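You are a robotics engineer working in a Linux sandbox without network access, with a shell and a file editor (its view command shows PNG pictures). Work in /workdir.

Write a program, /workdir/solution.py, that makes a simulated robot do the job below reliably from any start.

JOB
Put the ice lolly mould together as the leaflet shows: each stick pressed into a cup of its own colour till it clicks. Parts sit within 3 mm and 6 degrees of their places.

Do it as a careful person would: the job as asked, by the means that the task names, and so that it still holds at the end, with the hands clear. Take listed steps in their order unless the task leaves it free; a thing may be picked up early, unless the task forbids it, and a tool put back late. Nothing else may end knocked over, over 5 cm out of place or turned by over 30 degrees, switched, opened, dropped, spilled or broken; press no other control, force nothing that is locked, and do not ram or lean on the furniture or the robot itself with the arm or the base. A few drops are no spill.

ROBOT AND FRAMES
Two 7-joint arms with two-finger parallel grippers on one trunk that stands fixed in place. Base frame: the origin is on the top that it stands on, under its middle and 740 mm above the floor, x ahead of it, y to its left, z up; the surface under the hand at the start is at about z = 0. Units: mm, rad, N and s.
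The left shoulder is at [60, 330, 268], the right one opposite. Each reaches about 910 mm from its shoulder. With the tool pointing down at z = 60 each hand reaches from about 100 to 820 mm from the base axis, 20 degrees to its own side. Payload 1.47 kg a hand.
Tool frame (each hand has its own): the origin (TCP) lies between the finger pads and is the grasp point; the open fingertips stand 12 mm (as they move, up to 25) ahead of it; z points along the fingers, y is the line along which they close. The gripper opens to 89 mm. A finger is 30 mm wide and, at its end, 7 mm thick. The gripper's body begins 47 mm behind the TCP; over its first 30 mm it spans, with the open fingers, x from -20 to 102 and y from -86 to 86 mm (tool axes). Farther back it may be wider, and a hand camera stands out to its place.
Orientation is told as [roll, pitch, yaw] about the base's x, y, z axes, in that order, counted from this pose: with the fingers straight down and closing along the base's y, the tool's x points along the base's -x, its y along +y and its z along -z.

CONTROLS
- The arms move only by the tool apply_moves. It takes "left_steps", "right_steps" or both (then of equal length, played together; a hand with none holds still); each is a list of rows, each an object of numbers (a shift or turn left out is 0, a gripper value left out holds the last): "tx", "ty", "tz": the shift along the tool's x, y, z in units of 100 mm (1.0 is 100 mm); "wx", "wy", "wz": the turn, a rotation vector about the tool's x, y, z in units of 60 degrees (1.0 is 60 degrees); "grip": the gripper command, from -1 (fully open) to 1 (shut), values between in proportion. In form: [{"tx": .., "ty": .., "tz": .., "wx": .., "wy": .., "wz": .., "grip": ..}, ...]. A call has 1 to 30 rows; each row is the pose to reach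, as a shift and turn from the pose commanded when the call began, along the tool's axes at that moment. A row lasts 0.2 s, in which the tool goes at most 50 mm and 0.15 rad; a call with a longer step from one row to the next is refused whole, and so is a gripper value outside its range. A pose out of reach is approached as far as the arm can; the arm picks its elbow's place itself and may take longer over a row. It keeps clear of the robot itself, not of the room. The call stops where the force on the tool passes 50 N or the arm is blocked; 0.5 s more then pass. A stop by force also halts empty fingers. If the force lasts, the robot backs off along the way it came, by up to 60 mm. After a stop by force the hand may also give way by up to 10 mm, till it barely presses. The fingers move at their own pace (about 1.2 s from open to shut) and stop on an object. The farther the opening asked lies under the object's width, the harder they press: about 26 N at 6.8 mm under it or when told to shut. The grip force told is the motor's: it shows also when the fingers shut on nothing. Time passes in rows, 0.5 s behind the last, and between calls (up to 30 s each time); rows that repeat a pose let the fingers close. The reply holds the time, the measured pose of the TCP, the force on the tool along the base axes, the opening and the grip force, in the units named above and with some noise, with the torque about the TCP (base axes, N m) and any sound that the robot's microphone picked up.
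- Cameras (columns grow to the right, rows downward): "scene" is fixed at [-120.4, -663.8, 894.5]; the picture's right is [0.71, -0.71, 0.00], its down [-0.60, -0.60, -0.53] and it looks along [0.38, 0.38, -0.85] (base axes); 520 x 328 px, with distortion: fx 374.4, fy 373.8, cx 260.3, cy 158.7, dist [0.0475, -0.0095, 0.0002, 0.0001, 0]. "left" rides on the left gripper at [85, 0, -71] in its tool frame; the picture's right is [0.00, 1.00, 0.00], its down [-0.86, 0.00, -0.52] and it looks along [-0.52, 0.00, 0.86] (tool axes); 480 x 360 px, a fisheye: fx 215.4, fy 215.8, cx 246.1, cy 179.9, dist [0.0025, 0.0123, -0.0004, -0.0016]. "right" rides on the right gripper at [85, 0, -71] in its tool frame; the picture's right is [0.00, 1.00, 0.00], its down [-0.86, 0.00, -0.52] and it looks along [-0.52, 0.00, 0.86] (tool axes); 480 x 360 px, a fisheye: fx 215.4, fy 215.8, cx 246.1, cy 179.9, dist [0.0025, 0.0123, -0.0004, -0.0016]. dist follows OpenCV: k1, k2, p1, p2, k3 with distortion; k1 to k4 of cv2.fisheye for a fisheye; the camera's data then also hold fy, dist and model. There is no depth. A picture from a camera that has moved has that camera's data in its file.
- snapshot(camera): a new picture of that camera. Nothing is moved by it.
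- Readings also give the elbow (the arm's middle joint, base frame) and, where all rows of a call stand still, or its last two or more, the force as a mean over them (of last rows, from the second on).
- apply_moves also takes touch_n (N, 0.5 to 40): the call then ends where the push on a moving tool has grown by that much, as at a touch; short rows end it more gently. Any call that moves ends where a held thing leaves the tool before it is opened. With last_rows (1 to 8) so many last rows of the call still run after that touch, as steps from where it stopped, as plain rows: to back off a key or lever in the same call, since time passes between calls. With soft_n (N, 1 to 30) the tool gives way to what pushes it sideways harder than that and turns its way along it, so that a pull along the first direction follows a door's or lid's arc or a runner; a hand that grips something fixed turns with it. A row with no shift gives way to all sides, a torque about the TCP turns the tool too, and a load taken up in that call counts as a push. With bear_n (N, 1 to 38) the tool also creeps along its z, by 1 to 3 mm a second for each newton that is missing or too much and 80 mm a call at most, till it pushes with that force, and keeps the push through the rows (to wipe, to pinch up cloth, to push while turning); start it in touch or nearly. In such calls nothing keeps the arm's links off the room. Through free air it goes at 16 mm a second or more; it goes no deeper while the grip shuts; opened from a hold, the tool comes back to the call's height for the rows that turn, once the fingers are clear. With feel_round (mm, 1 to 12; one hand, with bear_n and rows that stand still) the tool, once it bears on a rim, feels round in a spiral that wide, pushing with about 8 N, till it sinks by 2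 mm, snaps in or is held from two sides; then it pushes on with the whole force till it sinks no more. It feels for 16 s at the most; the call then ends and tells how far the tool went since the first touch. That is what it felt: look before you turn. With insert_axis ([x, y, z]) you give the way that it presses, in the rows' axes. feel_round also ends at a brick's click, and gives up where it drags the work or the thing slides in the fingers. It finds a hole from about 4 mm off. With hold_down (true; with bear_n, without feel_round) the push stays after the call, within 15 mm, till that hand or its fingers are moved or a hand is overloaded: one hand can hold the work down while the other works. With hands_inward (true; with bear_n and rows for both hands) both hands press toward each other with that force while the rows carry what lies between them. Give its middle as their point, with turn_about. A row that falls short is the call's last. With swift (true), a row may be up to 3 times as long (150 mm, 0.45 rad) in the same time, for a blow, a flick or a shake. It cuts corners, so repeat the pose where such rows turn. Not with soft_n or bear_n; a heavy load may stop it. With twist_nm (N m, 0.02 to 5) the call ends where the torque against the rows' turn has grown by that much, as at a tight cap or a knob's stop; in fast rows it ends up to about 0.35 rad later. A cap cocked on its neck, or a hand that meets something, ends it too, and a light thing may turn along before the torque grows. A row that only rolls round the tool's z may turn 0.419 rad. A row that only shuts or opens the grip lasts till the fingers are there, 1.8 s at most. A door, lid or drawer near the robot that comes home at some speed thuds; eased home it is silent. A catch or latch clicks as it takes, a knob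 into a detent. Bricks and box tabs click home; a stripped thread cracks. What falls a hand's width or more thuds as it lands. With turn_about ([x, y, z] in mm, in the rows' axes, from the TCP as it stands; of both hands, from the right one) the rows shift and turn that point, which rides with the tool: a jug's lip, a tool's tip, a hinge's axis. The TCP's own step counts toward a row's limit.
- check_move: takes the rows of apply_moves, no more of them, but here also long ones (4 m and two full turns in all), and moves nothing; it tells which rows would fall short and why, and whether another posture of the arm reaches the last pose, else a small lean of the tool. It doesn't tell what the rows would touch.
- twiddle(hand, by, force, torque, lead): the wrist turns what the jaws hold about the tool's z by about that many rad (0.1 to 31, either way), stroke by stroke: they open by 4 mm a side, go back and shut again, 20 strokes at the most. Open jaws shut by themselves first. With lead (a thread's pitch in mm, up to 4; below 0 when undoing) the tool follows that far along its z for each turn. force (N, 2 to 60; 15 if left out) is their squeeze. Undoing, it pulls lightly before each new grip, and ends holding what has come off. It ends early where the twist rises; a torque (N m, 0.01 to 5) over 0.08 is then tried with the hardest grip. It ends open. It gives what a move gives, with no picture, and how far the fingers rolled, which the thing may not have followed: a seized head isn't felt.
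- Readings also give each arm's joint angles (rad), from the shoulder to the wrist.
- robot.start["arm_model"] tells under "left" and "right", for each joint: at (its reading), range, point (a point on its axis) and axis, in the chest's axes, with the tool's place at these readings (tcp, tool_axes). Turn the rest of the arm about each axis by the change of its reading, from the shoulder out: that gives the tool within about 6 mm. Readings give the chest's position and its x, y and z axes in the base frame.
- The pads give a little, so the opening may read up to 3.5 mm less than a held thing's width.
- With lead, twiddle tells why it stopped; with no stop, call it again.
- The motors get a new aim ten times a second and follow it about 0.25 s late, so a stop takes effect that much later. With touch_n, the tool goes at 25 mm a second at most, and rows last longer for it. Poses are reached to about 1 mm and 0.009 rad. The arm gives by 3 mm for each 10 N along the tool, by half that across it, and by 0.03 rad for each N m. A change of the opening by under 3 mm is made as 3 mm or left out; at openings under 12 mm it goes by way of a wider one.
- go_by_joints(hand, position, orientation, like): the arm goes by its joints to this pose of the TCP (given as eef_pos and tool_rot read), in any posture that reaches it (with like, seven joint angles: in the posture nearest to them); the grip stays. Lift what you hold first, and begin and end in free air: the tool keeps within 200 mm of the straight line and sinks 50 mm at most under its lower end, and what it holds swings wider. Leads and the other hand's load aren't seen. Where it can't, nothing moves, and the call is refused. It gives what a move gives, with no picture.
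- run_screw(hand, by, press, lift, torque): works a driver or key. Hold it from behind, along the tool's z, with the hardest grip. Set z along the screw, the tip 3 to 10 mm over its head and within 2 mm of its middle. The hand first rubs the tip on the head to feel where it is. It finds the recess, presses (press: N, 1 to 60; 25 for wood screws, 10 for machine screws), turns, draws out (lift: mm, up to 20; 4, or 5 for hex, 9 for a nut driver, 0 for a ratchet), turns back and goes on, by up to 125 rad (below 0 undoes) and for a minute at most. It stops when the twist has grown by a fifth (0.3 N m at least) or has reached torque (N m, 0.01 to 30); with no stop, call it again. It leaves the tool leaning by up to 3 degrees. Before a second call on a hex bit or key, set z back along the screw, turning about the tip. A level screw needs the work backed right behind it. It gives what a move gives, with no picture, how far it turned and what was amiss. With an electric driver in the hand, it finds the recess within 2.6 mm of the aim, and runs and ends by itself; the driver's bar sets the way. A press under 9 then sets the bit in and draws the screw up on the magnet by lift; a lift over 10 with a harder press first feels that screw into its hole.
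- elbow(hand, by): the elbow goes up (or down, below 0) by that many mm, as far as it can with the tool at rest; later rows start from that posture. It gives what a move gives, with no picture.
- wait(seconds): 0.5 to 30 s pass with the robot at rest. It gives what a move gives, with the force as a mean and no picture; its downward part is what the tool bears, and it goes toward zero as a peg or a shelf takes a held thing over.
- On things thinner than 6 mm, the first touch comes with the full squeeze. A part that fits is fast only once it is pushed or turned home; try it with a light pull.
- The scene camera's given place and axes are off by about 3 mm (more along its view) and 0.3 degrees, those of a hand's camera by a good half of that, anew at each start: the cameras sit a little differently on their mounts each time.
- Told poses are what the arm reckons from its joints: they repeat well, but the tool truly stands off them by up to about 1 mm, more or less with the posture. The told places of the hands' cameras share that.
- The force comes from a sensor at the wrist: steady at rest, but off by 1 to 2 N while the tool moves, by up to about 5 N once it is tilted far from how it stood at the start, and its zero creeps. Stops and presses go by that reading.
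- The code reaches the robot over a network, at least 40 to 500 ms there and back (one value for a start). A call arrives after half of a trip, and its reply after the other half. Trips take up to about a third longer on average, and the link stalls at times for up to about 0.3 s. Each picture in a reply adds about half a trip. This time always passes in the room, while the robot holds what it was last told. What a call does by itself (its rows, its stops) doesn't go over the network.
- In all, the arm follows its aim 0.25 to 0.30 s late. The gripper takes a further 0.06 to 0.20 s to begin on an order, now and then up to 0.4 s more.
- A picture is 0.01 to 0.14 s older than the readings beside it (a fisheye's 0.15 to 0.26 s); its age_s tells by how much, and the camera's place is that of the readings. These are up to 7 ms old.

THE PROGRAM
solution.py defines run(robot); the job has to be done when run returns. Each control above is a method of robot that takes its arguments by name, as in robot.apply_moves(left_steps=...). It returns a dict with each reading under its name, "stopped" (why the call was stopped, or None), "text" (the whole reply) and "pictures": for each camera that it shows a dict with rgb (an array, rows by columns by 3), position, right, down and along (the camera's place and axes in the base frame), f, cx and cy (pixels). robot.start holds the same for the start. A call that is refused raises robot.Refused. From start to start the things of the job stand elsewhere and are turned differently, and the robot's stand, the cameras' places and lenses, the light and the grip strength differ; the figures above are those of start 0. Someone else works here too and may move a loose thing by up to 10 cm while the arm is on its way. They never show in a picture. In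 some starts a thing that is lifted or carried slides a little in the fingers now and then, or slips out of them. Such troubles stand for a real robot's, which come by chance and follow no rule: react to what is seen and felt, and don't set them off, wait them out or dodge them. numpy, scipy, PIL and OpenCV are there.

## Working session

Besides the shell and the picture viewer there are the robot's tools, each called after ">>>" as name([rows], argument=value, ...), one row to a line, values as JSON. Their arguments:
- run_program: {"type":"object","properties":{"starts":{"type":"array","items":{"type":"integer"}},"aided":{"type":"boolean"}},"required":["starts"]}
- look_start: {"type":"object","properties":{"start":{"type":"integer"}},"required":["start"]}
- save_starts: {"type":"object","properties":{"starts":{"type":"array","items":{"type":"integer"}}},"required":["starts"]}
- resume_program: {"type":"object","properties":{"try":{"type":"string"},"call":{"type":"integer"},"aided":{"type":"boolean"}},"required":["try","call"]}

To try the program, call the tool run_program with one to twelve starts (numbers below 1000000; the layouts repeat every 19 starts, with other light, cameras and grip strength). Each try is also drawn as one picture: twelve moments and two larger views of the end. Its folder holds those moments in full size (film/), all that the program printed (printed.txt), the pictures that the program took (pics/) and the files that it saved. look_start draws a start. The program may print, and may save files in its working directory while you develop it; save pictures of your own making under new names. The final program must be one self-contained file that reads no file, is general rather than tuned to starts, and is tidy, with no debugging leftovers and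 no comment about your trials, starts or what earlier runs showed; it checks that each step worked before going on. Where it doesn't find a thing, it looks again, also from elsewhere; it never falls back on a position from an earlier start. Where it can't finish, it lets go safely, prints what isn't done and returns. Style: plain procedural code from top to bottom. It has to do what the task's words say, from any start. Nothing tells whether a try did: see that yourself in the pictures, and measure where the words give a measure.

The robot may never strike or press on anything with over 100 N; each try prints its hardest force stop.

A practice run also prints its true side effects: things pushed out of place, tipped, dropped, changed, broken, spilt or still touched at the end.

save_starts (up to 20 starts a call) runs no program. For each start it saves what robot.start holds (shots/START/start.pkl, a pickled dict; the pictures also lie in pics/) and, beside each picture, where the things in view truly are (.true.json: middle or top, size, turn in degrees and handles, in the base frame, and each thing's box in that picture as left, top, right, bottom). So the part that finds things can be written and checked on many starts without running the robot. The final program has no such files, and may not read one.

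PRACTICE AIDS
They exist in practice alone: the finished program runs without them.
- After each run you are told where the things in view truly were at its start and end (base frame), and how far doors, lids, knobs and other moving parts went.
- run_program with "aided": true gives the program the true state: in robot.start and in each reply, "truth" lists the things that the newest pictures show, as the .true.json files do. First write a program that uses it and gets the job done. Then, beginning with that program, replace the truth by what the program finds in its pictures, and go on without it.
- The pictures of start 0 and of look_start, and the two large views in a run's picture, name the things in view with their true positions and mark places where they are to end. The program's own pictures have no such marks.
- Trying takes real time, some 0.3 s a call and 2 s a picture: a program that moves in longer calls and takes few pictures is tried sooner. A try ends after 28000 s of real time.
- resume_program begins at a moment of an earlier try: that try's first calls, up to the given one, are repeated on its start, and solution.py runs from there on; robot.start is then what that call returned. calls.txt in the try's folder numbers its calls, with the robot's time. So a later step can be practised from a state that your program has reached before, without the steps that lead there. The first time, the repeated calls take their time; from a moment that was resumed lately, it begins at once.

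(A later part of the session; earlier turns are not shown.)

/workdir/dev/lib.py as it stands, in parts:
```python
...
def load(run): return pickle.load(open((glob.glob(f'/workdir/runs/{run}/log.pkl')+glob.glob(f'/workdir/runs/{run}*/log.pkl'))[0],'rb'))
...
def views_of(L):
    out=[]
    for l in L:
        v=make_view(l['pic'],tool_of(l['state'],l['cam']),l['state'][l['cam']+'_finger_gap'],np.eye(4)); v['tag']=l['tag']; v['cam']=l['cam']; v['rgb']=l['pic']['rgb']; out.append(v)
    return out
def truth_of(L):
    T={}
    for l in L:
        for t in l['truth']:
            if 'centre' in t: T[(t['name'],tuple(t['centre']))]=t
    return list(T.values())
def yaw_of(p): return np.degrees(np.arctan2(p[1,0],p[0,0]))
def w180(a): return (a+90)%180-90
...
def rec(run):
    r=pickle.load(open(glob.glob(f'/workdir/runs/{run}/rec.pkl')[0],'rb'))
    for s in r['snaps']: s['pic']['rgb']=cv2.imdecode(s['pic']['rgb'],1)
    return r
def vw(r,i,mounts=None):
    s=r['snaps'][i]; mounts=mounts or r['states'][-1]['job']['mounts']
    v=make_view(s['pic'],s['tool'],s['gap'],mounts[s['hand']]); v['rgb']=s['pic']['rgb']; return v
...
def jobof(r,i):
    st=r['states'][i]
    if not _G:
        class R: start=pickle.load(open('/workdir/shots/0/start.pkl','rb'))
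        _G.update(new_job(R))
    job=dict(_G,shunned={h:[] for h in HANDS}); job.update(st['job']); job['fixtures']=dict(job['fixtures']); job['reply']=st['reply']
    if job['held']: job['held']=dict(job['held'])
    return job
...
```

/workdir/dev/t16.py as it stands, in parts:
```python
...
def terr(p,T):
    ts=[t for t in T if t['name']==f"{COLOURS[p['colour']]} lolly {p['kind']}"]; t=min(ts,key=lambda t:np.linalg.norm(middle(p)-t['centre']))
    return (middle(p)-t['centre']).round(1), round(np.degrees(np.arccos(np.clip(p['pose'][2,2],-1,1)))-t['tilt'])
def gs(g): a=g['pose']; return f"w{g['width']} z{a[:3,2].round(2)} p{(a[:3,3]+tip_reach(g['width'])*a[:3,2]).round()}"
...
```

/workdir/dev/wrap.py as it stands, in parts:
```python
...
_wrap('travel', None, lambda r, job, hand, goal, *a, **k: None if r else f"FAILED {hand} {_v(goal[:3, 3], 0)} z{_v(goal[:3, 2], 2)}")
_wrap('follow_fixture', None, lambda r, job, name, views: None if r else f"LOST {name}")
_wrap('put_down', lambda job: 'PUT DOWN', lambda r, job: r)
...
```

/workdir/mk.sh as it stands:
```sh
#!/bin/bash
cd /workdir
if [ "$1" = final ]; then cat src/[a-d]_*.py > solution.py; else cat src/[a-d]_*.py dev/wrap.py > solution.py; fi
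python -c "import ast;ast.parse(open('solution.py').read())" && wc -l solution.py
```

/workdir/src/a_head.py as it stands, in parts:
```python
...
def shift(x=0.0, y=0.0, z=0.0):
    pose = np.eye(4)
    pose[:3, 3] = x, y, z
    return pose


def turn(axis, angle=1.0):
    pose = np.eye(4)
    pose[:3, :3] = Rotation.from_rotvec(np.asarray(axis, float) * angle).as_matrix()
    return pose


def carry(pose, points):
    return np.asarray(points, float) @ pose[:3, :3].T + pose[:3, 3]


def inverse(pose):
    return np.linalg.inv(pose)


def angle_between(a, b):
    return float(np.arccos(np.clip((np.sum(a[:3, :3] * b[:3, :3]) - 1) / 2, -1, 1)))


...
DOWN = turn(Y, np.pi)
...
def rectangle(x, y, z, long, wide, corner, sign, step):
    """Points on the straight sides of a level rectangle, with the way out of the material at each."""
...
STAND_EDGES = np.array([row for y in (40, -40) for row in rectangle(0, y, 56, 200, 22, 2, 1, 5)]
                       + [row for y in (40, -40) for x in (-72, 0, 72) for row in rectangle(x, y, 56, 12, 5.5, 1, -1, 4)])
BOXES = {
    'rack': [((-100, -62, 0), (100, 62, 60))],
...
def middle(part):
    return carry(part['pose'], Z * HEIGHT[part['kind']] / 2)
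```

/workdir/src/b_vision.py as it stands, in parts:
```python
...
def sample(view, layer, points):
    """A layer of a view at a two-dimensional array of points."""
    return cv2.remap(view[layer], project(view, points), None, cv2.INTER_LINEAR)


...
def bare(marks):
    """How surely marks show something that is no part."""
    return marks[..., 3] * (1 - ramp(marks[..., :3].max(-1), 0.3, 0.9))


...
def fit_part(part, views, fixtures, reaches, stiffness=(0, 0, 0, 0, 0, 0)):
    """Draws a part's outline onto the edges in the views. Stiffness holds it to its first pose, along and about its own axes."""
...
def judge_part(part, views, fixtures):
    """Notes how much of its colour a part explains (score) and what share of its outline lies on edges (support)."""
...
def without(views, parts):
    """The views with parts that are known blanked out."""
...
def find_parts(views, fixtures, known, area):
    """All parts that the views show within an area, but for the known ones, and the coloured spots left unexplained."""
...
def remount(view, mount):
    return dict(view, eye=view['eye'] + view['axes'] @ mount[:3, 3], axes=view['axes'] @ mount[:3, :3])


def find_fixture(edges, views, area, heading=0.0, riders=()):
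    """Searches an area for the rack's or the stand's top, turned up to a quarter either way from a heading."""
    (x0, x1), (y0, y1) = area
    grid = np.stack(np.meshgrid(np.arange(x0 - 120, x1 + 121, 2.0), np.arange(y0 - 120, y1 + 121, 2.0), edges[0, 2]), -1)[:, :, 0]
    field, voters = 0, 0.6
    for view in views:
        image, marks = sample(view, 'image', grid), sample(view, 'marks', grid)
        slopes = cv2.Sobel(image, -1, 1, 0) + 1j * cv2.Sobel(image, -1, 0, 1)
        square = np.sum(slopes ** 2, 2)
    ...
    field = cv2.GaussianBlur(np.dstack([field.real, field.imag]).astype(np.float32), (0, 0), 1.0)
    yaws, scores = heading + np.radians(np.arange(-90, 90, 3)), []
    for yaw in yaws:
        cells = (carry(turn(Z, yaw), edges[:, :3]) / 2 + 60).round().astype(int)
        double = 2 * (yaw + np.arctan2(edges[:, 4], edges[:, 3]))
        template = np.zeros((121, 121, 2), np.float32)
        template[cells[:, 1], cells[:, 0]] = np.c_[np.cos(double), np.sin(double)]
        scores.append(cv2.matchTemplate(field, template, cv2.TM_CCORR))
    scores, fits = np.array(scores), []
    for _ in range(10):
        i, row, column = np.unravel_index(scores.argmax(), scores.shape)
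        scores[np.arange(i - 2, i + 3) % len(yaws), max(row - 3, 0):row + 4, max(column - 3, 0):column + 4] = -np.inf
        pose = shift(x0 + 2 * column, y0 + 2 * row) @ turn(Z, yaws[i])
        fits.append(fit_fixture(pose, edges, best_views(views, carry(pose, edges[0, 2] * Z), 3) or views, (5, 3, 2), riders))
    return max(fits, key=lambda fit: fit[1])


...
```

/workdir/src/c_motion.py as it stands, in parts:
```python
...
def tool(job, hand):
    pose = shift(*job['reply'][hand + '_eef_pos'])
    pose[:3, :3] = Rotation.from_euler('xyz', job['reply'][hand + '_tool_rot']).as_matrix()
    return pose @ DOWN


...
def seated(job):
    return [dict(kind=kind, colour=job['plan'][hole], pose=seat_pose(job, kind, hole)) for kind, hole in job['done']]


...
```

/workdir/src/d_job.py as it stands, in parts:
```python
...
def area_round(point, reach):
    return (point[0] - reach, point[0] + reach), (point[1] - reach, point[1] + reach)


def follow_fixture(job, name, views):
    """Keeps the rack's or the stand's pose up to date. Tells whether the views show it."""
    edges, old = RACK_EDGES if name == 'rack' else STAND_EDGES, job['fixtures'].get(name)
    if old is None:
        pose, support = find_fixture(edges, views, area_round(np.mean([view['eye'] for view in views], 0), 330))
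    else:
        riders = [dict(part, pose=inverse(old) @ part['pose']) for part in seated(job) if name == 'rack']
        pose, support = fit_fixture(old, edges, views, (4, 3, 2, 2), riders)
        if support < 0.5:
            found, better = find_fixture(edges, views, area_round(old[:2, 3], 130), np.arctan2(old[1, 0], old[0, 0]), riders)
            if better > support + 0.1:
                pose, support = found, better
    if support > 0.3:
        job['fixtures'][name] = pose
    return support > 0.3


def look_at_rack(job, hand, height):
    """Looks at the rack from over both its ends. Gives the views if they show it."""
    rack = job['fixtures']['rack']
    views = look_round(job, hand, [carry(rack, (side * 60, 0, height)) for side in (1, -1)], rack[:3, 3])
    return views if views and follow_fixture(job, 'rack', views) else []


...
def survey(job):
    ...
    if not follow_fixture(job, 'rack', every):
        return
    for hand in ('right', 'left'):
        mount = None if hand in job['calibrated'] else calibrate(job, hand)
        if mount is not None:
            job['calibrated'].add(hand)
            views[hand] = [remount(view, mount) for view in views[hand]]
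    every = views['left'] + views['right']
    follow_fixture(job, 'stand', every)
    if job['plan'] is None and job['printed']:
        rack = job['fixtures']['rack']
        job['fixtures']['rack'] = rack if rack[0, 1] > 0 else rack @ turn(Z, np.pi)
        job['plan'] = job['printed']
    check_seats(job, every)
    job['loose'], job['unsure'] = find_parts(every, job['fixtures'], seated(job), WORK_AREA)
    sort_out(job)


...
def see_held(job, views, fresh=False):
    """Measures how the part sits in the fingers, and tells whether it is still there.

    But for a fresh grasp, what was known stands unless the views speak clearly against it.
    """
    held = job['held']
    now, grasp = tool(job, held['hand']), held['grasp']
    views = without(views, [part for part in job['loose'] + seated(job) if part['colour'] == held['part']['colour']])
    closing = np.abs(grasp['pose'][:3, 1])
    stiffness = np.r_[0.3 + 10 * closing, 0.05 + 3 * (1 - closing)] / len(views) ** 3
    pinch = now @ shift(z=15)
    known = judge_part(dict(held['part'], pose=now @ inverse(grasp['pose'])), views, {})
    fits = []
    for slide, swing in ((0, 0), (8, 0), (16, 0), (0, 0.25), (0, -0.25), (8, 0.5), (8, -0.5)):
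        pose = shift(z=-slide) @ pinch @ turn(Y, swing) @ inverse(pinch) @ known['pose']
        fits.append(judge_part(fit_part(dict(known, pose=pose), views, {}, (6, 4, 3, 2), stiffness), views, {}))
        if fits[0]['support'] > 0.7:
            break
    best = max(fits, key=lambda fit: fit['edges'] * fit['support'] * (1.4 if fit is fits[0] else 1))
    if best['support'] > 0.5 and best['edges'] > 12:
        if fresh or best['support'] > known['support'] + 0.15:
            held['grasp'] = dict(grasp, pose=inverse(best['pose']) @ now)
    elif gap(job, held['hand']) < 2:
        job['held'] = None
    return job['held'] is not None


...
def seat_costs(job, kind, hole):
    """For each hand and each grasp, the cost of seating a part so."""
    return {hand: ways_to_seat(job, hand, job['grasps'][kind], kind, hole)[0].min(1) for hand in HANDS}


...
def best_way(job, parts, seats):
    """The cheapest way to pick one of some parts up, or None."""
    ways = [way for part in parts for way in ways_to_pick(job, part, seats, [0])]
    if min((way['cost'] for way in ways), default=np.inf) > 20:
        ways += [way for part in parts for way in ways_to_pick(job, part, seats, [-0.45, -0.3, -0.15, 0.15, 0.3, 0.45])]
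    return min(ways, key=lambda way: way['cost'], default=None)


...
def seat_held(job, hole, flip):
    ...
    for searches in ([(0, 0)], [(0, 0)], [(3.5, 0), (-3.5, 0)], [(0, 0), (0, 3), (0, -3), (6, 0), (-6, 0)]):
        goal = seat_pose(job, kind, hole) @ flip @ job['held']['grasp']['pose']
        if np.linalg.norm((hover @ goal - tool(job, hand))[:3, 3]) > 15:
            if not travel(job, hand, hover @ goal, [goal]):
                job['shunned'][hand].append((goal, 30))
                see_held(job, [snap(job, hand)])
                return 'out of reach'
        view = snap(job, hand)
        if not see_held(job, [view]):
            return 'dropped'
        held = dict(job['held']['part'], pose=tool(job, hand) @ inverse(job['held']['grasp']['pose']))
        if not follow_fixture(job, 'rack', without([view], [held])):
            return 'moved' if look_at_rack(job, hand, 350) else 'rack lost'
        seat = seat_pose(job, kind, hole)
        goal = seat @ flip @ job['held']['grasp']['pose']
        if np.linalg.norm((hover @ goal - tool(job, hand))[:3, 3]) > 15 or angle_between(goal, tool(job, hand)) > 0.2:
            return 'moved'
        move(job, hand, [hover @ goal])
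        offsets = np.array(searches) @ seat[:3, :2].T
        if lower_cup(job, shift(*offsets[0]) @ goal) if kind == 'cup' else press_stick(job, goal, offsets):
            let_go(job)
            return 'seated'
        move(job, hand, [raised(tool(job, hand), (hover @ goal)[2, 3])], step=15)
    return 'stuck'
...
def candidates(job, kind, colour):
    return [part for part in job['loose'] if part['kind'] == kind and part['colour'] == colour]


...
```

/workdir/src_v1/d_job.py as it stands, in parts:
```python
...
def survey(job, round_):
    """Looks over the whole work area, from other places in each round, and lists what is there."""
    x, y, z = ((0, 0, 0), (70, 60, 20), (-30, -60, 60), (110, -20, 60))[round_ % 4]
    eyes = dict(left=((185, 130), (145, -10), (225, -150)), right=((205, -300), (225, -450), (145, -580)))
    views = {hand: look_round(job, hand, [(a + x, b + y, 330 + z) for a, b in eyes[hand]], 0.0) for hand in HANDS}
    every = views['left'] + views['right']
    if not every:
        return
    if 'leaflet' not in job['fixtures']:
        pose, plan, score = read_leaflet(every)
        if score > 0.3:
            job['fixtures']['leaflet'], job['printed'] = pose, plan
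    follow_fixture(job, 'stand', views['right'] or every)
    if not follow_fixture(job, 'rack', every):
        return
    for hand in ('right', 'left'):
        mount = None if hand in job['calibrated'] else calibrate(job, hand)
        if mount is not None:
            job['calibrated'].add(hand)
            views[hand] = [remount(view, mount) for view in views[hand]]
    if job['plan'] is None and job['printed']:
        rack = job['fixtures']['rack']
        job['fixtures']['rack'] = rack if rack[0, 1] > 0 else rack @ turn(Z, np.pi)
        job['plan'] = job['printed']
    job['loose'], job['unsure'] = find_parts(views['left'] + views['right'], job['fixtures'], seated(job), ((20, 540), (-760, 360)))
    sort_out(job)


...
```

View /workdir/v/m.png

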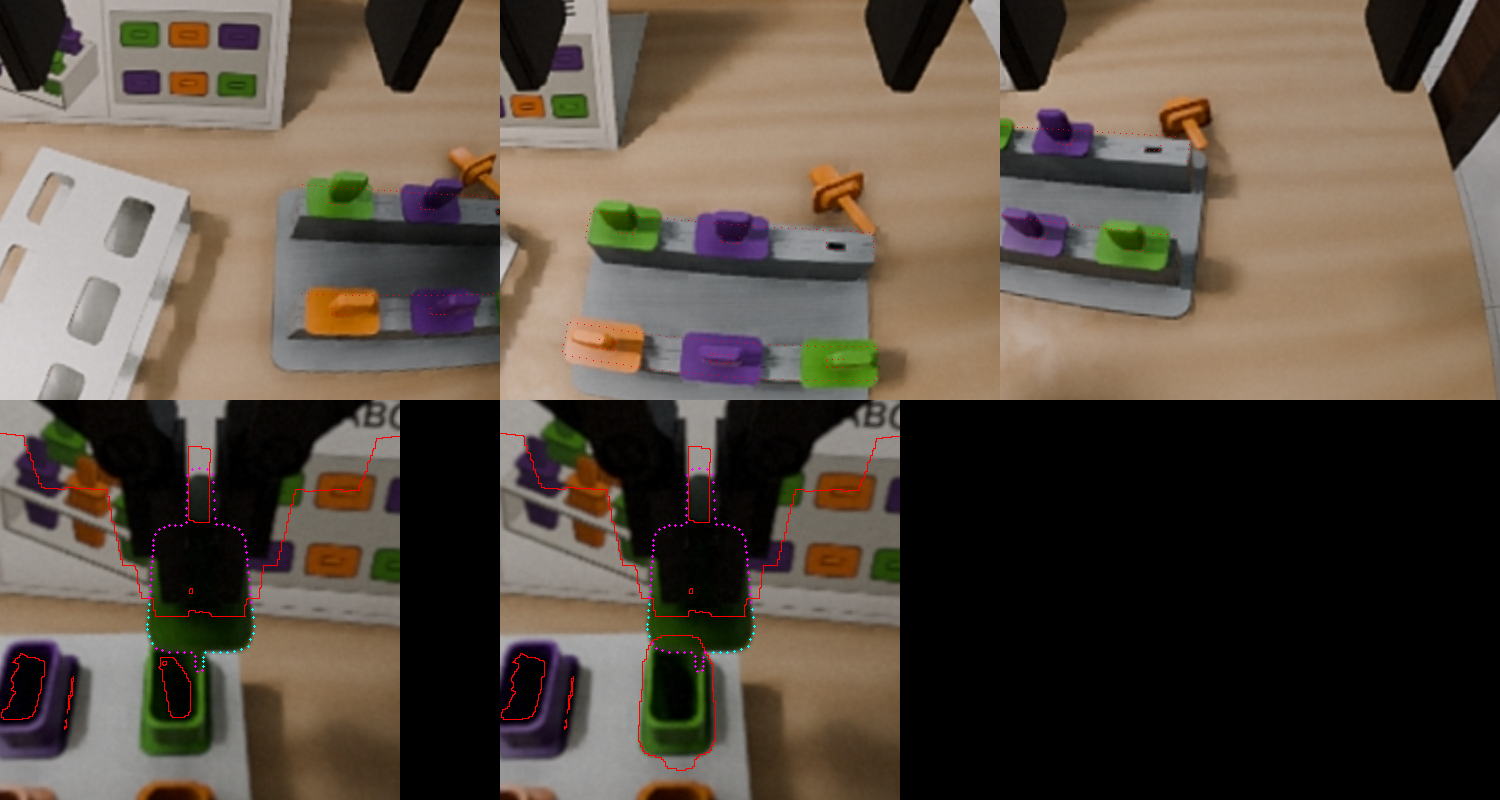

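```bash
cd /workdir && cat > dev/ed.py <<'E'
def edit(p):
    global s,path
    path='/workdir/'+p; s=open(path).read()
def rep(a,b):
    global s
    assert s.count(a)==1,(s.count(a),a)
    s=s.replace(a,b); open(path,'w').write(s)
def cut(a,b,new):
    global s
    assert s.count(a)==1,(s.count(a),a)
    i=s.index(a); j=s.index(b,i) if b else len(s); s=s[:i]+new+s[j:]; open(path,'w').write(s)
E
cd dev && python - <<'E'
from ed import *
edit('src/a_head.py')
rep("for row in rectangle(x, y, 56, 12, 5.5, 1, -1, 4)])","for row in rectangle(x, y, 56, 12, 5.5, 1, -1, 4)]\n                       + rectangle(0, 0, 8, 220, 150, 12, 1, 8))")
edit('src/b_vision.py')
cut("def find_fixture","    scores, fits = np.array",'''def edge_field(views, grid):
    """The edges that the views agree on in a level grid, as vectors of twice their direction."""
    field, voters = 0, 0.6
    for view in views:
        image, marks = sample(view, 'image', grid), sample(view, 'marks', grid)
        slopes = cv2.Sobel(image, -1, 1, 0) + 1j * cv2.Sobel(image, -1, 0, 1)
        square = np.sum(slopes ** 2, 2)
        near = np.linalg.norm(grid - view['eye'], axis=-1) < 1.7 * (view['eye'][2] - grid[..., 2])
        usable = near * cv2.erode(bare(marks), np.ones((3, 3)))
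        field = field + usable * square / (np.abs(square) + 80 ** 2)
        voters = voters + usable
    field = field / voters
    return cv2.GaussianBlur(np.dstack([field.real, field.imag]).astype(np.float32), (0, 0), 1.0)


def find_fixture(edges, views, area, heading=0.0, riders=()):
    """Searches an area for the rack or the stand, turned up to a quarter either way from a heading."""
    (x0, x1), (y0, y1) = area
    yaws, scores = heading + np.radians(np.arange(-90, 90, 3)), 0
    for height in np.unique(edges[:, 2]):
        grid = np.stack(np.meshgrid(np.arange(x0 - 140, x1 + 141, 2.0), np.arange(y0 - 140, y1 + 141, 2.0), height), -1)[:, :, 0]
        field, level, matches = edge_field(views, grid), edges[edges[:, 2] == height], []
        for yaw in yaws:
            cells = (carry(turn(Z, yaw), level[:, :3]) / 2 + 70).round().astype(int)
            double = 2 * (yaw + np.arctan2(level[:, 4], level[:, 3]))
            template = np.zeros((141, 141, 2), np.float32)
            template[cells[:, 1], cells[:, 0]] = np.c_[np.cos(double), np.sin(double)]
            matches.append(cv2.matchTemplate(field, template, cv2.TM_CCORR))
        scores = scores + np.array(matches)
''')
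rep("    scores, fits = np.array(scores), []\n","    fits = []\n")
edit('src/d_job.py')
rep("        if support < 0.5:\n            found","        if support < 0.72:\n            found")
rep("def follow_fixture(job, name, views):","def follow_fixture(job, name, views, needed=0.3):")
rep('''    if support > 0.3:
        job['fixtures'][name] = pose
    return support > 0.3''','''    if support > needed:
        job['fixtures'][name] = pose
    return support > needed''')
rep('''        if not see_held(job, [view]):
            return 'dropped'
        held = dict(job['held']['part'], pose=tool(job, hand) @ inverse(job['held']['grasp']['pose']))
        if not follow_fixture(job, 'rack', without([view], [held])):
            return 'moved' if look_at_rack(job, hand, 350) else 'rack lost'
''','''        held = dict(job['held']['part'], pose=tool(job, hand) @ inverse(job['held']['grasp']['pose']))
        if not follow_fixture(job, 'rack', without([view], [held]), needed) :
            return 'moved' if look_at_rack(job, hand, 350) else 'rack lost'
        if not see_held(job, [view]):
            return 'dropped'
'''.replace(", needed) :",", 0.42):"))
rep('''    follow_fixture(job, 'stand', every)
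''','''    follow_fixture(job, 'stand', views['right'] or every)
''')
edit('dev/wrap.py')
rep("lambda r, job, name, views: None if r","lambda r, job, name, views, *a: None if r")
E
cat > t18.py <<'E'
from t16 import *
def show(V,T):
    t=[t for t in T if 'stick board' in t['name']][0]; t0=time.time()
    p,s=find_fixture(STAND_EDGES,V,area_round(np.mean([v['eye'] for v in V],0),330)); print((p[:2,3]-t['centre'][:2]).round(1),round(w180(yaw_of(p)-t['yaw']),1),round(s,2),'t%.1f'%(time.time()-t0),end=' | ')
for run in ('008_start1','008_start2'):
    r=rec(run); V=[vw(r,i) for i in range(6)]; T=sum((r['snaps'][i]['truth'] for i in range(6)),[]); show(V,T); show(V[3:],T); print()
MM=pickle.load(open('/tmp/mounts.pkl','rb'))
for s in (2,4,5,8,9,12,13,16,17,18):
    L=load(f'007_start{s}'); V=[remount(v,MM[s][v['cam']]) for v in views_of(L) if v['tag']=='survey']; T=truth_of(L); show(V,T); show([v for v in V if v['cam']=='right'],T); print(s)
r=rec('008_start1')
for S,P,c in ((50,83,(335,-388,54)),(56,91,(329,-459,54)),(71,110,(247,-452,54)),(64,101,(242,-524,54)),(80,121,(242,-524,54)),(41,66,(325,200,20))):
    j=jobof(r,S); p=min(j['loose'],key=lambda p:np.linalg.norm(middle(p)-c)); v=vw(r,P); vs=[vw(r,P-1),vw(r,P-2)]
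    out=[]
    for d in ((0,0),(10,0),(0,10),(0,20),(30,0)):
        q=judge_part(fit_part(dict(p,pose=shift(*d)@p['pose']),[v],j['fixtures'],(3,2,2),(3,)*6),[v],j['fixtures']); out.append(f"{q['support']:.2f}/{q['score']:.0f}")
    q=fit_part(p,vs+[v],j['fixtures'],(3,2,2)); print(P,out,terr(q,r['snaps'][P]['truth']),round(judge_part(q,[v],j['fixtures'])['support'],2))
j=jobof(r,58); print([ (p['kind'],middle(p).round(),round(p['support'],2)) for p in find_parts([vw(r,92),vw(r,93)],j['fixtures'],seated(j),area_round((334,-387),60))[0]])
r=rec('008_start2'); j=jobof(r,62); t0=time.time(); seats=seat_costs(j,'stick',4); t1=time.time(); w=best_way(j,candidates(j,'stick',0),seats); print(t1-t0,time.time()-t1, w and (w['cost'],w['hand'],gs(w['grasp']),w['spare'],angle_between(w['aim'],w['grasp']['pose'])))
E
python t18.py
```

```text
[-1. -0.] -0.4 0.52 t1.7 | [-1.4 -0.2] -0.4 0.52 t1.3 | 
[ 0.4 -0.4] -0.0 0.62 t1.6 | [ 0.4 -0.5] -0.0 0.62 t1.3 | 
[-0.2 -0.3] -0.0 0.61 t1.5 | [-0.2 -0.4] -0.0 0.62 t1.4 | 2
[ 0.1 -0.3] -0.3 0.45 t1.5 | [ 0.2 -0.3] -0.3 0.45 t1.4 | 4
[-0.5  0.2] 0.0 0.61 t1.6 | [-0.5  0.1] 0.0 0.61 t1.3 | 5
[ 0.4 -0.2] 0.2 0.64 t1.5 | [ 0.4 -0.2] 0.2 0.65 t1.3 | 8
[-0.2  0.4] 0.0 0.62 t1.5 | [-0.2  0.5] 0.0 0.62 t1.3 | 9
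[-0.3 -0.1] 0.1 0.51 t1.5 | [-0.1 -0.1] -0.0 0.51 t1.3 | 12
[ 0.1 -0.2] 0.2 0.68 t1.5 | [ 0.  -0.2] 0.2 0.69 t1.3 | 13
[-0.1  0.6] 0.4 0.51 t1.6 | [0.2 0.6] 0.2 0.53 t1.3 | 16
[-0.5  0.7] -0.2 0.6 t1.5 | [-0.5  0.6] -0.2 0.6 t1.3 | 17
[ 0.1 -0. ] 0.0 0.59 t1.5 | [ 0.  -0.2] 0.0 0.59 t1.3 | 18
83 ['0.57/-107', '0.22/-461', '0.06/-391', '0.06/-602', '0.00/-1247'] (array([-0.1,  0.5, -1.3]), 1) 0.49
91 ['0.73/123', '0.19/-315', '0.12/-202', '0.08/-438', '0.00/-1182'] (array([-0.5, -0.5, -0.3]), 0) 0.72
110 ['0.59/126', '0.18/-352', '0.15/-68', '0.10/-291', '0.00/-1208'] (array([-0.5,  0.7, -1.3]), 1) 0.57
101 ['0.79/102', '0.21/-390', '0.04/-227', '0.01/-448', '0.00/-1217'] (array([ 0.4,  0.6, -0.4]), 1) 0.7
121 ['0.79/104', '0.20/-371', '0.03/-179', '0.02/-410', '0.00/-1217'] (array([-0.2,  0.1, -0.6]), 2) 0.75
66 ['0.49/-176', '0.53/-171', '0.12/-278', '0.03/-327', '0.07/-347'] (array([ 0.4, -1.2,  0.4]), 2) 0.41
[('stick', array([ 333., -387.,   53.]), np.float64(0.94)), ('stick', array([ 327., -459.,   53.]), np.float64(0.99))]
3.417597532272339 3.416499376296997 (np.float64(21.726189306240613), 'right', 'w9 z[-0. -1.  0.] p[ 6.  5. 48.]', 22, 0.3000000000000009)
```

```bash
cd /workdir && ./mk.sh && cat > dev/lg.py <<'E'
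import sys,glob,re
for pat in sys.argv[1:]:
  for d in sorted(glob.glob(f'/workdir/runs/{pat}*')):
    try: L=open(d+'/log.txt').read().split('\n')
    except Exception: continue
    print('==',d.split('/')[-1],L[-2] if len(L)>1 else '','| handovers',sum('hand_over w' in l for l in L),'joints',sum('go_by_joints [' in l for l in L))
    for l in L[:-2]:
        if 'check:' in l: continue
        if re.search(r'FAILED|MOVED|MISSED|BLOCKED|DROPPED|STUCK|LOST|NOT FOUND|OUT OF|PUT DOWN|REFUSED|False|NOTHING|Traceback|Error|File ',l) or ('stop:' in l and 'changed by' not in l): print('  ',re.sub(r' +',' ',l)[:170])
E
```

```text
1499 solution.py
```

>>> run_program(starts=[2,7,10,16], aided=true)

```text
start 2: the program ran to its end; ended at 966 s after 571 calls; force stops 0; side effects: none; picture: runs/012_start2/film.png
truly, at the start (base frame, mm): lolly rack middle [292.0, -184.0, 30.0], turned 9.0 degrees; purple lolly cup middle [218.0, -24.0, 46.0], turned -10.0 degrees; orange lolly cup middle [401.0, 80.0, 14.0], turned 99.0 degrees; green lolly cup middle [256.0, 112.0, 46.0], turned 28.0 degrees; green lolly cup middle [337.0, -13.0, 46.0], turned 77.0 degrees; orange lolly cup middle [242.0, 45.0, 46.0], turned -90.0 degrees; purple lolly cup middle [351.0, 118.0, 46.0], turned 73.0 degrees; purple lolly stick middle [341.0, -442.0, 54.0], turned -179.0 degrees; orange lolly stick middle [185.0, -436.0, 18.0], turned -93.0 degrees; green lolly stick middle [177.0, -509.0, 18.0], turned 164.0 degrees; green lolly stick middle [374.0, -372.0, 22.0], turned 3.0 degrees; orange lolly stick middle [282.0, -542.0, 26.0], turned 153.0 degrees; purple lolly stick middle [242.0, -455.0, 55.0], turned -90.0 degrees; lolly cup board middle [282.0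, 45.0, 4.0], turned -90.0 degrees; lolly mould leaflet middle [546.0, -163.0, 133.0], turned -88.0 degrees
truly, at the end (base frame, mm): lolly rack middle [289.0, -187.0, 30.0], turned 8.0 degrees; purple lolly cup middle [345.0, -147.0, 46.0], turned 8.0 degrees; orange lolly cup middle [284.0, -156.0, 46.0], turned -172.0 degrees; green lolly cup middle [222.0, -164.0, 46.0], turned 8.0 degrees; green lolly cup middle [354.0, -210.0, 46.0], turned -172.0 degrees; orange lolly cup middle [293.0, -219.0, 46.0], turned 8.0 degrees; purple lolly cup middle [232.0, -227.0, 46.0], turned 8.0 degrees; purple lolly stick middle [233.0, -227.0, 76.0], turned -172.0 degrees; orange lolly stick middle [292.0, -219.0, 76.0], turned -172.0 degrees; green lolly stick middle [223.0, -164.0, 76.0], turned -172.0 degrees; green lolly stick middle [355.0, -210.0, 76.0], turned -172.0 degrees; orange lolly stick middle [284.0, -156.0, 75.0], turned -172.0 degrees; purple lolly stick middle [346.0, -147.0, 76.0], turned -172.0 degrees; lolly stick board middle [282.0, -455.0, 28.0], turned -90.0 degrees; blue school t-shirt middle [500.0, 224.0, 32.0], its own corners (two of the hem, then the upper outer ends) [[421.0, 219.0, 1.0], [493.0, 228.0, 1.0], [549.0, 126.0, 1.0], [445.0, 301.0, 1.0]], the middle of its top edge [584.0, 202.0, 5.0], 20% lying open
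truly, parts that move: dial turns from 0 (shut) to 355 (open) degrees: 0 at the start, 0 to 0 on the way, 0 at the end
The mould is put together.

start 7: the program ran to its end; ended at 1037 s after 657 calls; force stops 0; side effects: none; picture: runs/012_start7/film.png
truly, at the start (base frame, mm): lolly rack middle [248.0, -238.0, 30.0], turned -3.0 degrees; purple lolly cup middle [245.0, -31.0, 46.0], turned -85.0 degrees; orange lolly cup middle [207.0, 34.0, 46.0], turned 76.0 degrees; green lolly cup middle [234.0, 113.0, 46.0], turned -85.0 degrees; green lolly cup middle [315.0, -45.0, 46.0], turned 105.0 degrees; orange lolly cup middle [383.0, -66.0, 38.0], turned 144.0 degrees; purple lolly cup middle [314.0, 119.0, 46.0], turned -85.0 degrees; purple lolly stick middle [332.0, -474.0, 55.0], turned -98.0 degrees; orange lolly stick middle [262.0, -392.0, 55.0], turned -98.0 degrees; green lolly stick middle [200.0, -551.0, 24.0], turned -141.0 degrees; green lolly stick middle [341.0, -402.0, 55.0], turned -98.0 degrees; orange lolly stick middle [364.0, -565.0, 24.0], turned -10.0 degrees; purple lolly stick middle [252.0, -463.0, 55.0], turned -98.0 degrees; lolly mould leaflet middle [535.0, -242.0, 133.0], turned -90.0 degrees; lolly stick board middle [292.0, -468.0, 28.0], turned -98.0 degrees; lolly cup board middle [279.0, 44.0, 4.0], turned -85.0 degrees
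truly, at the end (base frame, mm): lolly rack middle [245.0, -268.0, 30.0], turned 3.0 degrees; purple lolly cup middle [305.0, -233.0, 46.0], turned -177.0 degrees; orange lolly cup middle [247.0, -300.0, 46.0], turned -177.0 degrees; green lolly cup middle [182.0, -239.0, 46.0], turned -177.0 degrees; green lolly cup middle [308.0, -296.0, 46.0], turned -177.0 degrees; orange lolly cup middle [243.0, -236.0, 46.0], turned -177.0 degrees; purple lolly cup middle [303.0, 199.0, 23.0], turned -95.0 degrees; purple lolly stick middle [305.0, -233.0, 75.0], turned 3.0 degrees; orange lolly stick middle [243.0, -236.0, 75.0], turned -177.0 degrees; green lolly stick middle [308.0, -296.0, 75.0], turned -177.0 degrees; green lolly stick middle [182.0, -239.0, 77.0], turned -176.0 degrees; orange lolly stick middle [247.0, -300.0, 75.0], turned 2.0 degrees; purple lolly stick middle [252.0, -463.0, 55.0], turned -98.0 degrees; lolly stick board middle [292.0, -468.0, 28.0], turned -98.0 degrees; blue school t-shirt middle [500.0, 224.0, 32.0], its own corners (two of the hem, then the upper outer ends) [[421.0, 220.0, 1.0], [493.0, 228.0, 1.0], [549.0, 126.0, 1.0], [445.0, 301.0, 1.0]], the middle of its top edge [584.0, 202.0, 5.0], 20% lying open
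truly, parts that move: dial turns from 0 (shut) to 355 (open) degrees: 0 at the start, 0 to 0 on the way, 0 at the end
Not done: the purple cup for hole 4.
Not done: the purple stick for hole 4.

start 10: the program ran to its end; ended at 688 s after 414 calls; force stops 0; side effects: none; picture: runs/012_start10/film.png
truly, at the start (base frame, mm): lolly rack middle [267.0, -161.0, 30.0], turned 179.0 degrees; purple lolly cup middle [222.0, 54.0, 46.0], turned -99.0 degrees; orange lolly cup middle [312.0, 113.0, 46.0], turned -99.0 degrees; green lolly cup middle [385.0, 156.0, 38.0], turned -14.0 degrees; green lolly cup middle [362.0, 32.0, 38.0], turned -134.0 degrees; orange lolly cup middle [233.0, 126.0, 46.0], turned -99.0 degrees; purple lolly cup middle [323.0, 184.0, 46.0], turned -99.0 degrees; purple lolly stick middle [307.0, -355.0, 55.0], turned -90.0 degrees; orange lolly stick middle [227.0, -283.0, 55.0], turned -90.0 degrees; green lolly stick middle [258.0, -449.0, 26.0], turned 127.0 degrees; green lolly stick middle [307.0, -283.0, 55.0], turned -90.0 degrees; orange lolly stick middle [361.0, -484.0, 18.0], turned 82.0 degrees; purple lolly stick middle [227.0, -355.0, 55.0], turned -90.0 degrees; lolly mould leaflet middle [521.0, -158.0, 133.0], turned -94.0 degrees; lolly stick board middle [267.0, -355.0, 28.0], turned -90.0 degrees; lolly cup board middle [273.0, 119.0, 4.0], turned -99.0 degrees
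truly, at the end (base frame, mm): lolly rack middle [267.0, -161.0, 30.0], turned 179.0 degrees; purple lolly cup middle [329.0, -130.0, 46.0], turned 179.0 degrees; orange lolly cup middle [267.0, -128.0, 46.0], turned -1.0 degrees; green lolly cup middle [328.0, -193.0, 46.0], turned -1.0 degrees; green lolly cup middle [205.0, -127.0, 46.0], turned 179.0 degrees; orange lolly cup middle [266.0, -192.0, 46.0], turned -1.0 degrees; purple lolly cup middle [204.0, -191.0, 46.0], turned 179.0 degrees; purple lolly stick middle [329.0, -130.0, 75.0], turned 179.0 degrees; orange lolly stick middle [268.0, -128.0, 76.0], turned 179.0 degrees; green lolly stick middle [328.0, -193.0, 76.0], turned 179.0 degrees; green lolly stick middle [206.0, -127.0, 76.0], turned -1.0 degrees; orange lolly stick middle [266.0, -192.0, 75.0], turned 179.0 degrees; purple lolly stick middle [205.0, -191.0, 76.0], turned -1.0 degrees; blue school t-shirt middle [500.0, 324.0, 32.0], its own corners (two of the hem, then the upper outer ends) [[421.0, 319.0, 1.0], [493.0, 328.0, 1.0], [549.0, 226.0, 1.0], [445.0, 401.0, 1.0]], the middle of its top edge [584.0, 302.0, 5.0], 20% lying open; lolly stick board middle [267.0, -355.0, 28.0], turned -90.0 degrees; lolly cup board middle [273.0, 119.0, 4.0], turned -99.0 degrees
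truly, parts that move: dial turns from 0 (shut) to 355 (open) degrees: 0 at the start, 0 to 0 on the way, 0 at the end
The mould is put together.

start 16: the program ran to its end; ended at 754 s after 482 calls; force stops 0; side effects: none; picture: runs/012_start16/film.png
truly, at the start (base frame, mm): lolly rack middle [269.0, -226.0, 30.0], turned 167.0 degrees; purple lolly cup middle [185.0, -17.0, 46.0], turned -96.0 degrees; orange lolly cup middle [366.0, 49.0, 14.0], turned 109.0 degrees; green lolly cup middle [321.0, -54.0, 38.0], turned -112.0 degrees; green lolly cup middle [249.0, 1.0, 46.0], turned -63.0 degrees; orange lolly cup middle [166.0, 55.0, 46.0], turned 89.0 degrees; purple lolly cup middle [313.0, 107.0, 46.0], turned -104.0 degrees; purple lolly stick middle [230.0, -448.0, 27.0], turned -94.0 degrees; orange lolly stick middle [189.0, -386.0, 55.0], turned -91.0 degrees; green lolly stick middle [121.0, -518.0, 18.0], turned 159.0 degrees; green lolly stick middle [269.0, -388.0, 55.0], turned -91.0 degrees; orange lolly stick middle [297.0, -547.0, 26.0], turned 137.0 degrees; purple lolly stick middle [187.0, -458.0, 55.0], turned -87.0 degrees; lolly mould leaflet middle [499.0, -245.0, 133.0], turned -90.0 degrees; lolly cup board middle [233.0, 51.0, 4.0], turned -96.0 degrees; blue school t-shirt middle [450.0, 224.0, 32.0], its own corners (two of the hem, then the upper outer ends) [[371.0, 220.0, 1.0], [443.0, 228.0, 1.0], [499.0, 126.0, 1.0], [395.0, 301.0, 1.0]], the middle of its top edge [534.0, 202.0, 5.0], 20% lying open
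truly, at the end (base frame, mm): lolly rack middle [270.0, -223.0, 30.0], turned 166.0 degrees; purple lolly cup middle [202.0, -239.0, 46.0], turned -14.0 degrees; orange lolly cup middle [261.0, -253.0, 46.0], turned -14.0 degrees; green lolly cup middle [217.0, -177.0, 46.0], turned 166.0 degrees; green lolly cup middle [321.0, -269.0, 46.0], turned 166.0 degrees; orange lolly cup middle [277.0, -191.0, 46.0], turned 166.0 degrees; purple lolly cup middle [338.0, -206.0, 46.0], turned -14.0 degrees; purple lolly stick middle [202.0, -239.0, 76.0], turned -15.0 degrees; orange lolly stick middle [278.0, -191.0, 76.0], turned 166.0 degrees; green lolly stick middle [322.0, -269.0, 76.0], turned -14.0 degrees; green lolly stick middle [217.0, -177.0, 76.0], turned 166.0 degrees; orange lolly stick middle [261.0, -253.0, 75.0], turned -14.0 degrees; purple lolly stick middle [338.0, -206.0, 76.0], turned -14.0 degrees; lolly stick board middle [227.0, -459.0, 28.0], turned -91.0 degrees; blue school t-shirt middle [450.0, 224.0, 32.0], its own corners (two of the hem, then the upper outer ends) [[371.0, 220.0, 1.0], [443.0, 228.0, 1.0], [499.0, 126.0, 1.0], [395.0, 301.0, 1.0]], the middle of its top edge [534.0, 202.0, 5.0], 20% lying open; kitchen scale middle [780.0, -500.0, 169.0], turned 0.0 degrees
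The mould is put together.
```

```bash
cd /workdir && python dev/lg.py 012
```

```text
== 012_start10  687.9 c414 END cpu 98 real 1229 done 12 | handovers 3 joints 0
    627.2 c375 stop: stopped in row 3 (left hand): the held thing left the tool; the comman [([301.0, 111.9, 267.6], [-1.3, 1.0, -0.3])]
    628.3 c375 close_on -> False gap 29.7 off [0.2, -0.6, -44.3]
    629.6 c376 hand_over -> FAILED
== 012_start16  753.9 c482 END cpu 108 real 1374 done 12 | handovers 3 joints 4
    561.9 c357 put_down PUT DOWN
    582.4 c365 fill -> DROPPED
== 012_start2  966.0 c571 END cpu 123 real 1762 done 12 | handovers 6 joints 3
    559.8 c334 press_stick -> False off [0.7, 0.9, 16.1] F [-0.1, 0.1, -0.3] rack [287.8, -186.6] y-172.2 ERR[-0.2, -0.6] -0.2
    646.6 c381 stop: stopped in row 5 (right hand): the held thing left the tool; the comma [([280.4, -523.9, 106.2], [0.2, 0.2, 0.0])]
    649.6 c383 see_held -> NOTHING HELD S53
    649.6 c383 pick_up -> DROPPED
    649.6 c383 fill -> DROPPED
    826.9 c492 stop: stopped in row 5 (left hand): the held thing left the tool; the comman thud [([294.7, 14.4, 238.3], [0.6, 0.1, 0.0])]
    829.0 c492 travel -> FAILED left [285.0, -155.0, 177.0] z[-0.0, -0.0, -1.0]
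    829.0 c493 see_held -> NOTHING HELD S68
    829.0 c493 seat_held -> OUT OF REACH
    829.0 c493 fill -> DROPPED
== 012_start7 1037.1 c657 END cpu 150 real 1920 done 10 | handovers 8 joints 4
    114.8 c71 stop: stopped in row 1 (right hand): the held thing left the tool; the comma [([188.0, -202.1, 165.9], [-0.3, -0.2, -0.5])]
    137.1 c81 TRUTH MOVED lolly rack [248.0, -238.0, 30.0] -3.0 -> [250.0, -256.0, 30.0] 3.0
    239.1 c148 REFUSED go_by_joints it found no way there; nothing moved
    240.2 c150 REFUSED go_by_joints it found no way there; nothing moved
    240.2 c150 travel -> FAILED right [189.0, -290.0, 163.0] z[-0.01, -0.01, -1.0]
    240.2 c151 seat_held -> OUT OF REACH
    240.2 c153 stop: stopped in row 7 (right hand): the held thing left the tool; the comma thud [([307.0, 80.6, 276.9], [0.1, 0.1, -0.1])]
    244.6 c153 travel -> FAILED right [300.0, 35.0, 249.0] z[0.0, 0.71, -0.71]
    244.6 c154 see_held -> NOTHING HELD S18
    244.6 c154 hand_over -> FAILED
    244.6 c154 fill -> DROPPED
    304.2 c195 REFUSED go_by_joints it found no way there; nothing moved
    305.4 c197 REFUSED go_by_joints it found no way there; nothing moved
    306.6 c199 REFUSED go_by_joints it found no way there; nothing moved
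    306.6 c199 travel -> FAILED right [251.0, -288.0, 163.0] z[-0.0, -0.0, -1.0]
    306.6 c200 seat_held -> OUT OF REACH
    308.6 c204 REFUSED go_by_joints it found no way there; nothing moved
    309.8 c206 REFUSED go_by_joints it found no way there; nothing moved
    311.0 c208 REFUSED go_by_joints it found no way there; nothing moved
    311.0 c208 travel -> FAILED right [251.0, -288.0, 163.0] z[0.0, 0.0, -1.0]
    311.0 c209 seat_held -> OUT OF REACH
    311.0 c211 stop: stopped in row 4 (right hand): the held thing left the tool; the comma thud [([220.8, 34.4, 292.3], [-0.4, -0.4, -0.1])]
    316.0 c211 travel -> FAILED right [300.0, 36.0, 249.0] z[-0.0, 0.71, -0.71]
    316.0 c212 see_held -> NOTHING HELD S26
    316.0 c212 hand_over -> FAILED
    316.0 c212 fill -> DROPPED
    401.7 c266 fill -> BLOCKED
    477.9 c312 lower_cup -> False off [-0.3, -0.7, 50.2] F [0.5, 0.0, 1.0] rack [249.7, -256.1] y2.5 ERR[-0.3, -0.1] -0.5
    483.1 c316 lower_cup -> False off [-0.4, -0.2, 50.1] F [-0.1, -0.2, 1.1] rack [249.6, -256.1] y2.5 ERR[-0.4, -0.1] -0.5
    488.2 c320 lower_cup -> False off [-2.1, -0.4, 50.0] F [0.0, -0.3, 1.0] rack [249.6, -256.0] y2.4 ERR[-0.4, 0.0] -0.6
    493.1 c324 lower_cup -> False off [0.1, 0.8, 50.2] F [-0.3, -0.1, 1.2] rack [249.6, -255.9] y2.4 ERR[-0.4, 0.1] -0.6
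    494.5 c325 seat_held -> STUCK
    494.5 c325 put_down PUT DOWN
    506.4 c331 fill -> DROPPED
    545.6 c359 fill -> BLOCKED
    632.9 c413 fill -> BLOCKED
    639.7 c419 fill -> BLOCKED
    646.3 c425 fill -> BLOCKED
    653.1 c431 fill -> BLOCKED
    659.8 c437 fill -> BLOCKED
    704.0 c463 press_stick -> False off [2.3, 1.2, 19.2] F [2.3, 0.7, 10.3] rack [249.5, -256.3] y2.5 ERR[-0.5, -0.3] -0.5
    705.4 c465 TRUTH MOVED lolly rack [250.0, -256.0, 30.0] 3.0 -> [244.0, -268.0, 30.0] 4.0
    705.4 c465 seat_held -> MOVED
    876.7 c562 REFUSED go_by_joints it found no way there; nothing moved
    876.7 c562 travel -> FAILED left [249.0, -299.0, 181.0] z[-0.26, -0.01, -0.97]
    876.7 c563 seat_held -> OUT OF REACH
```

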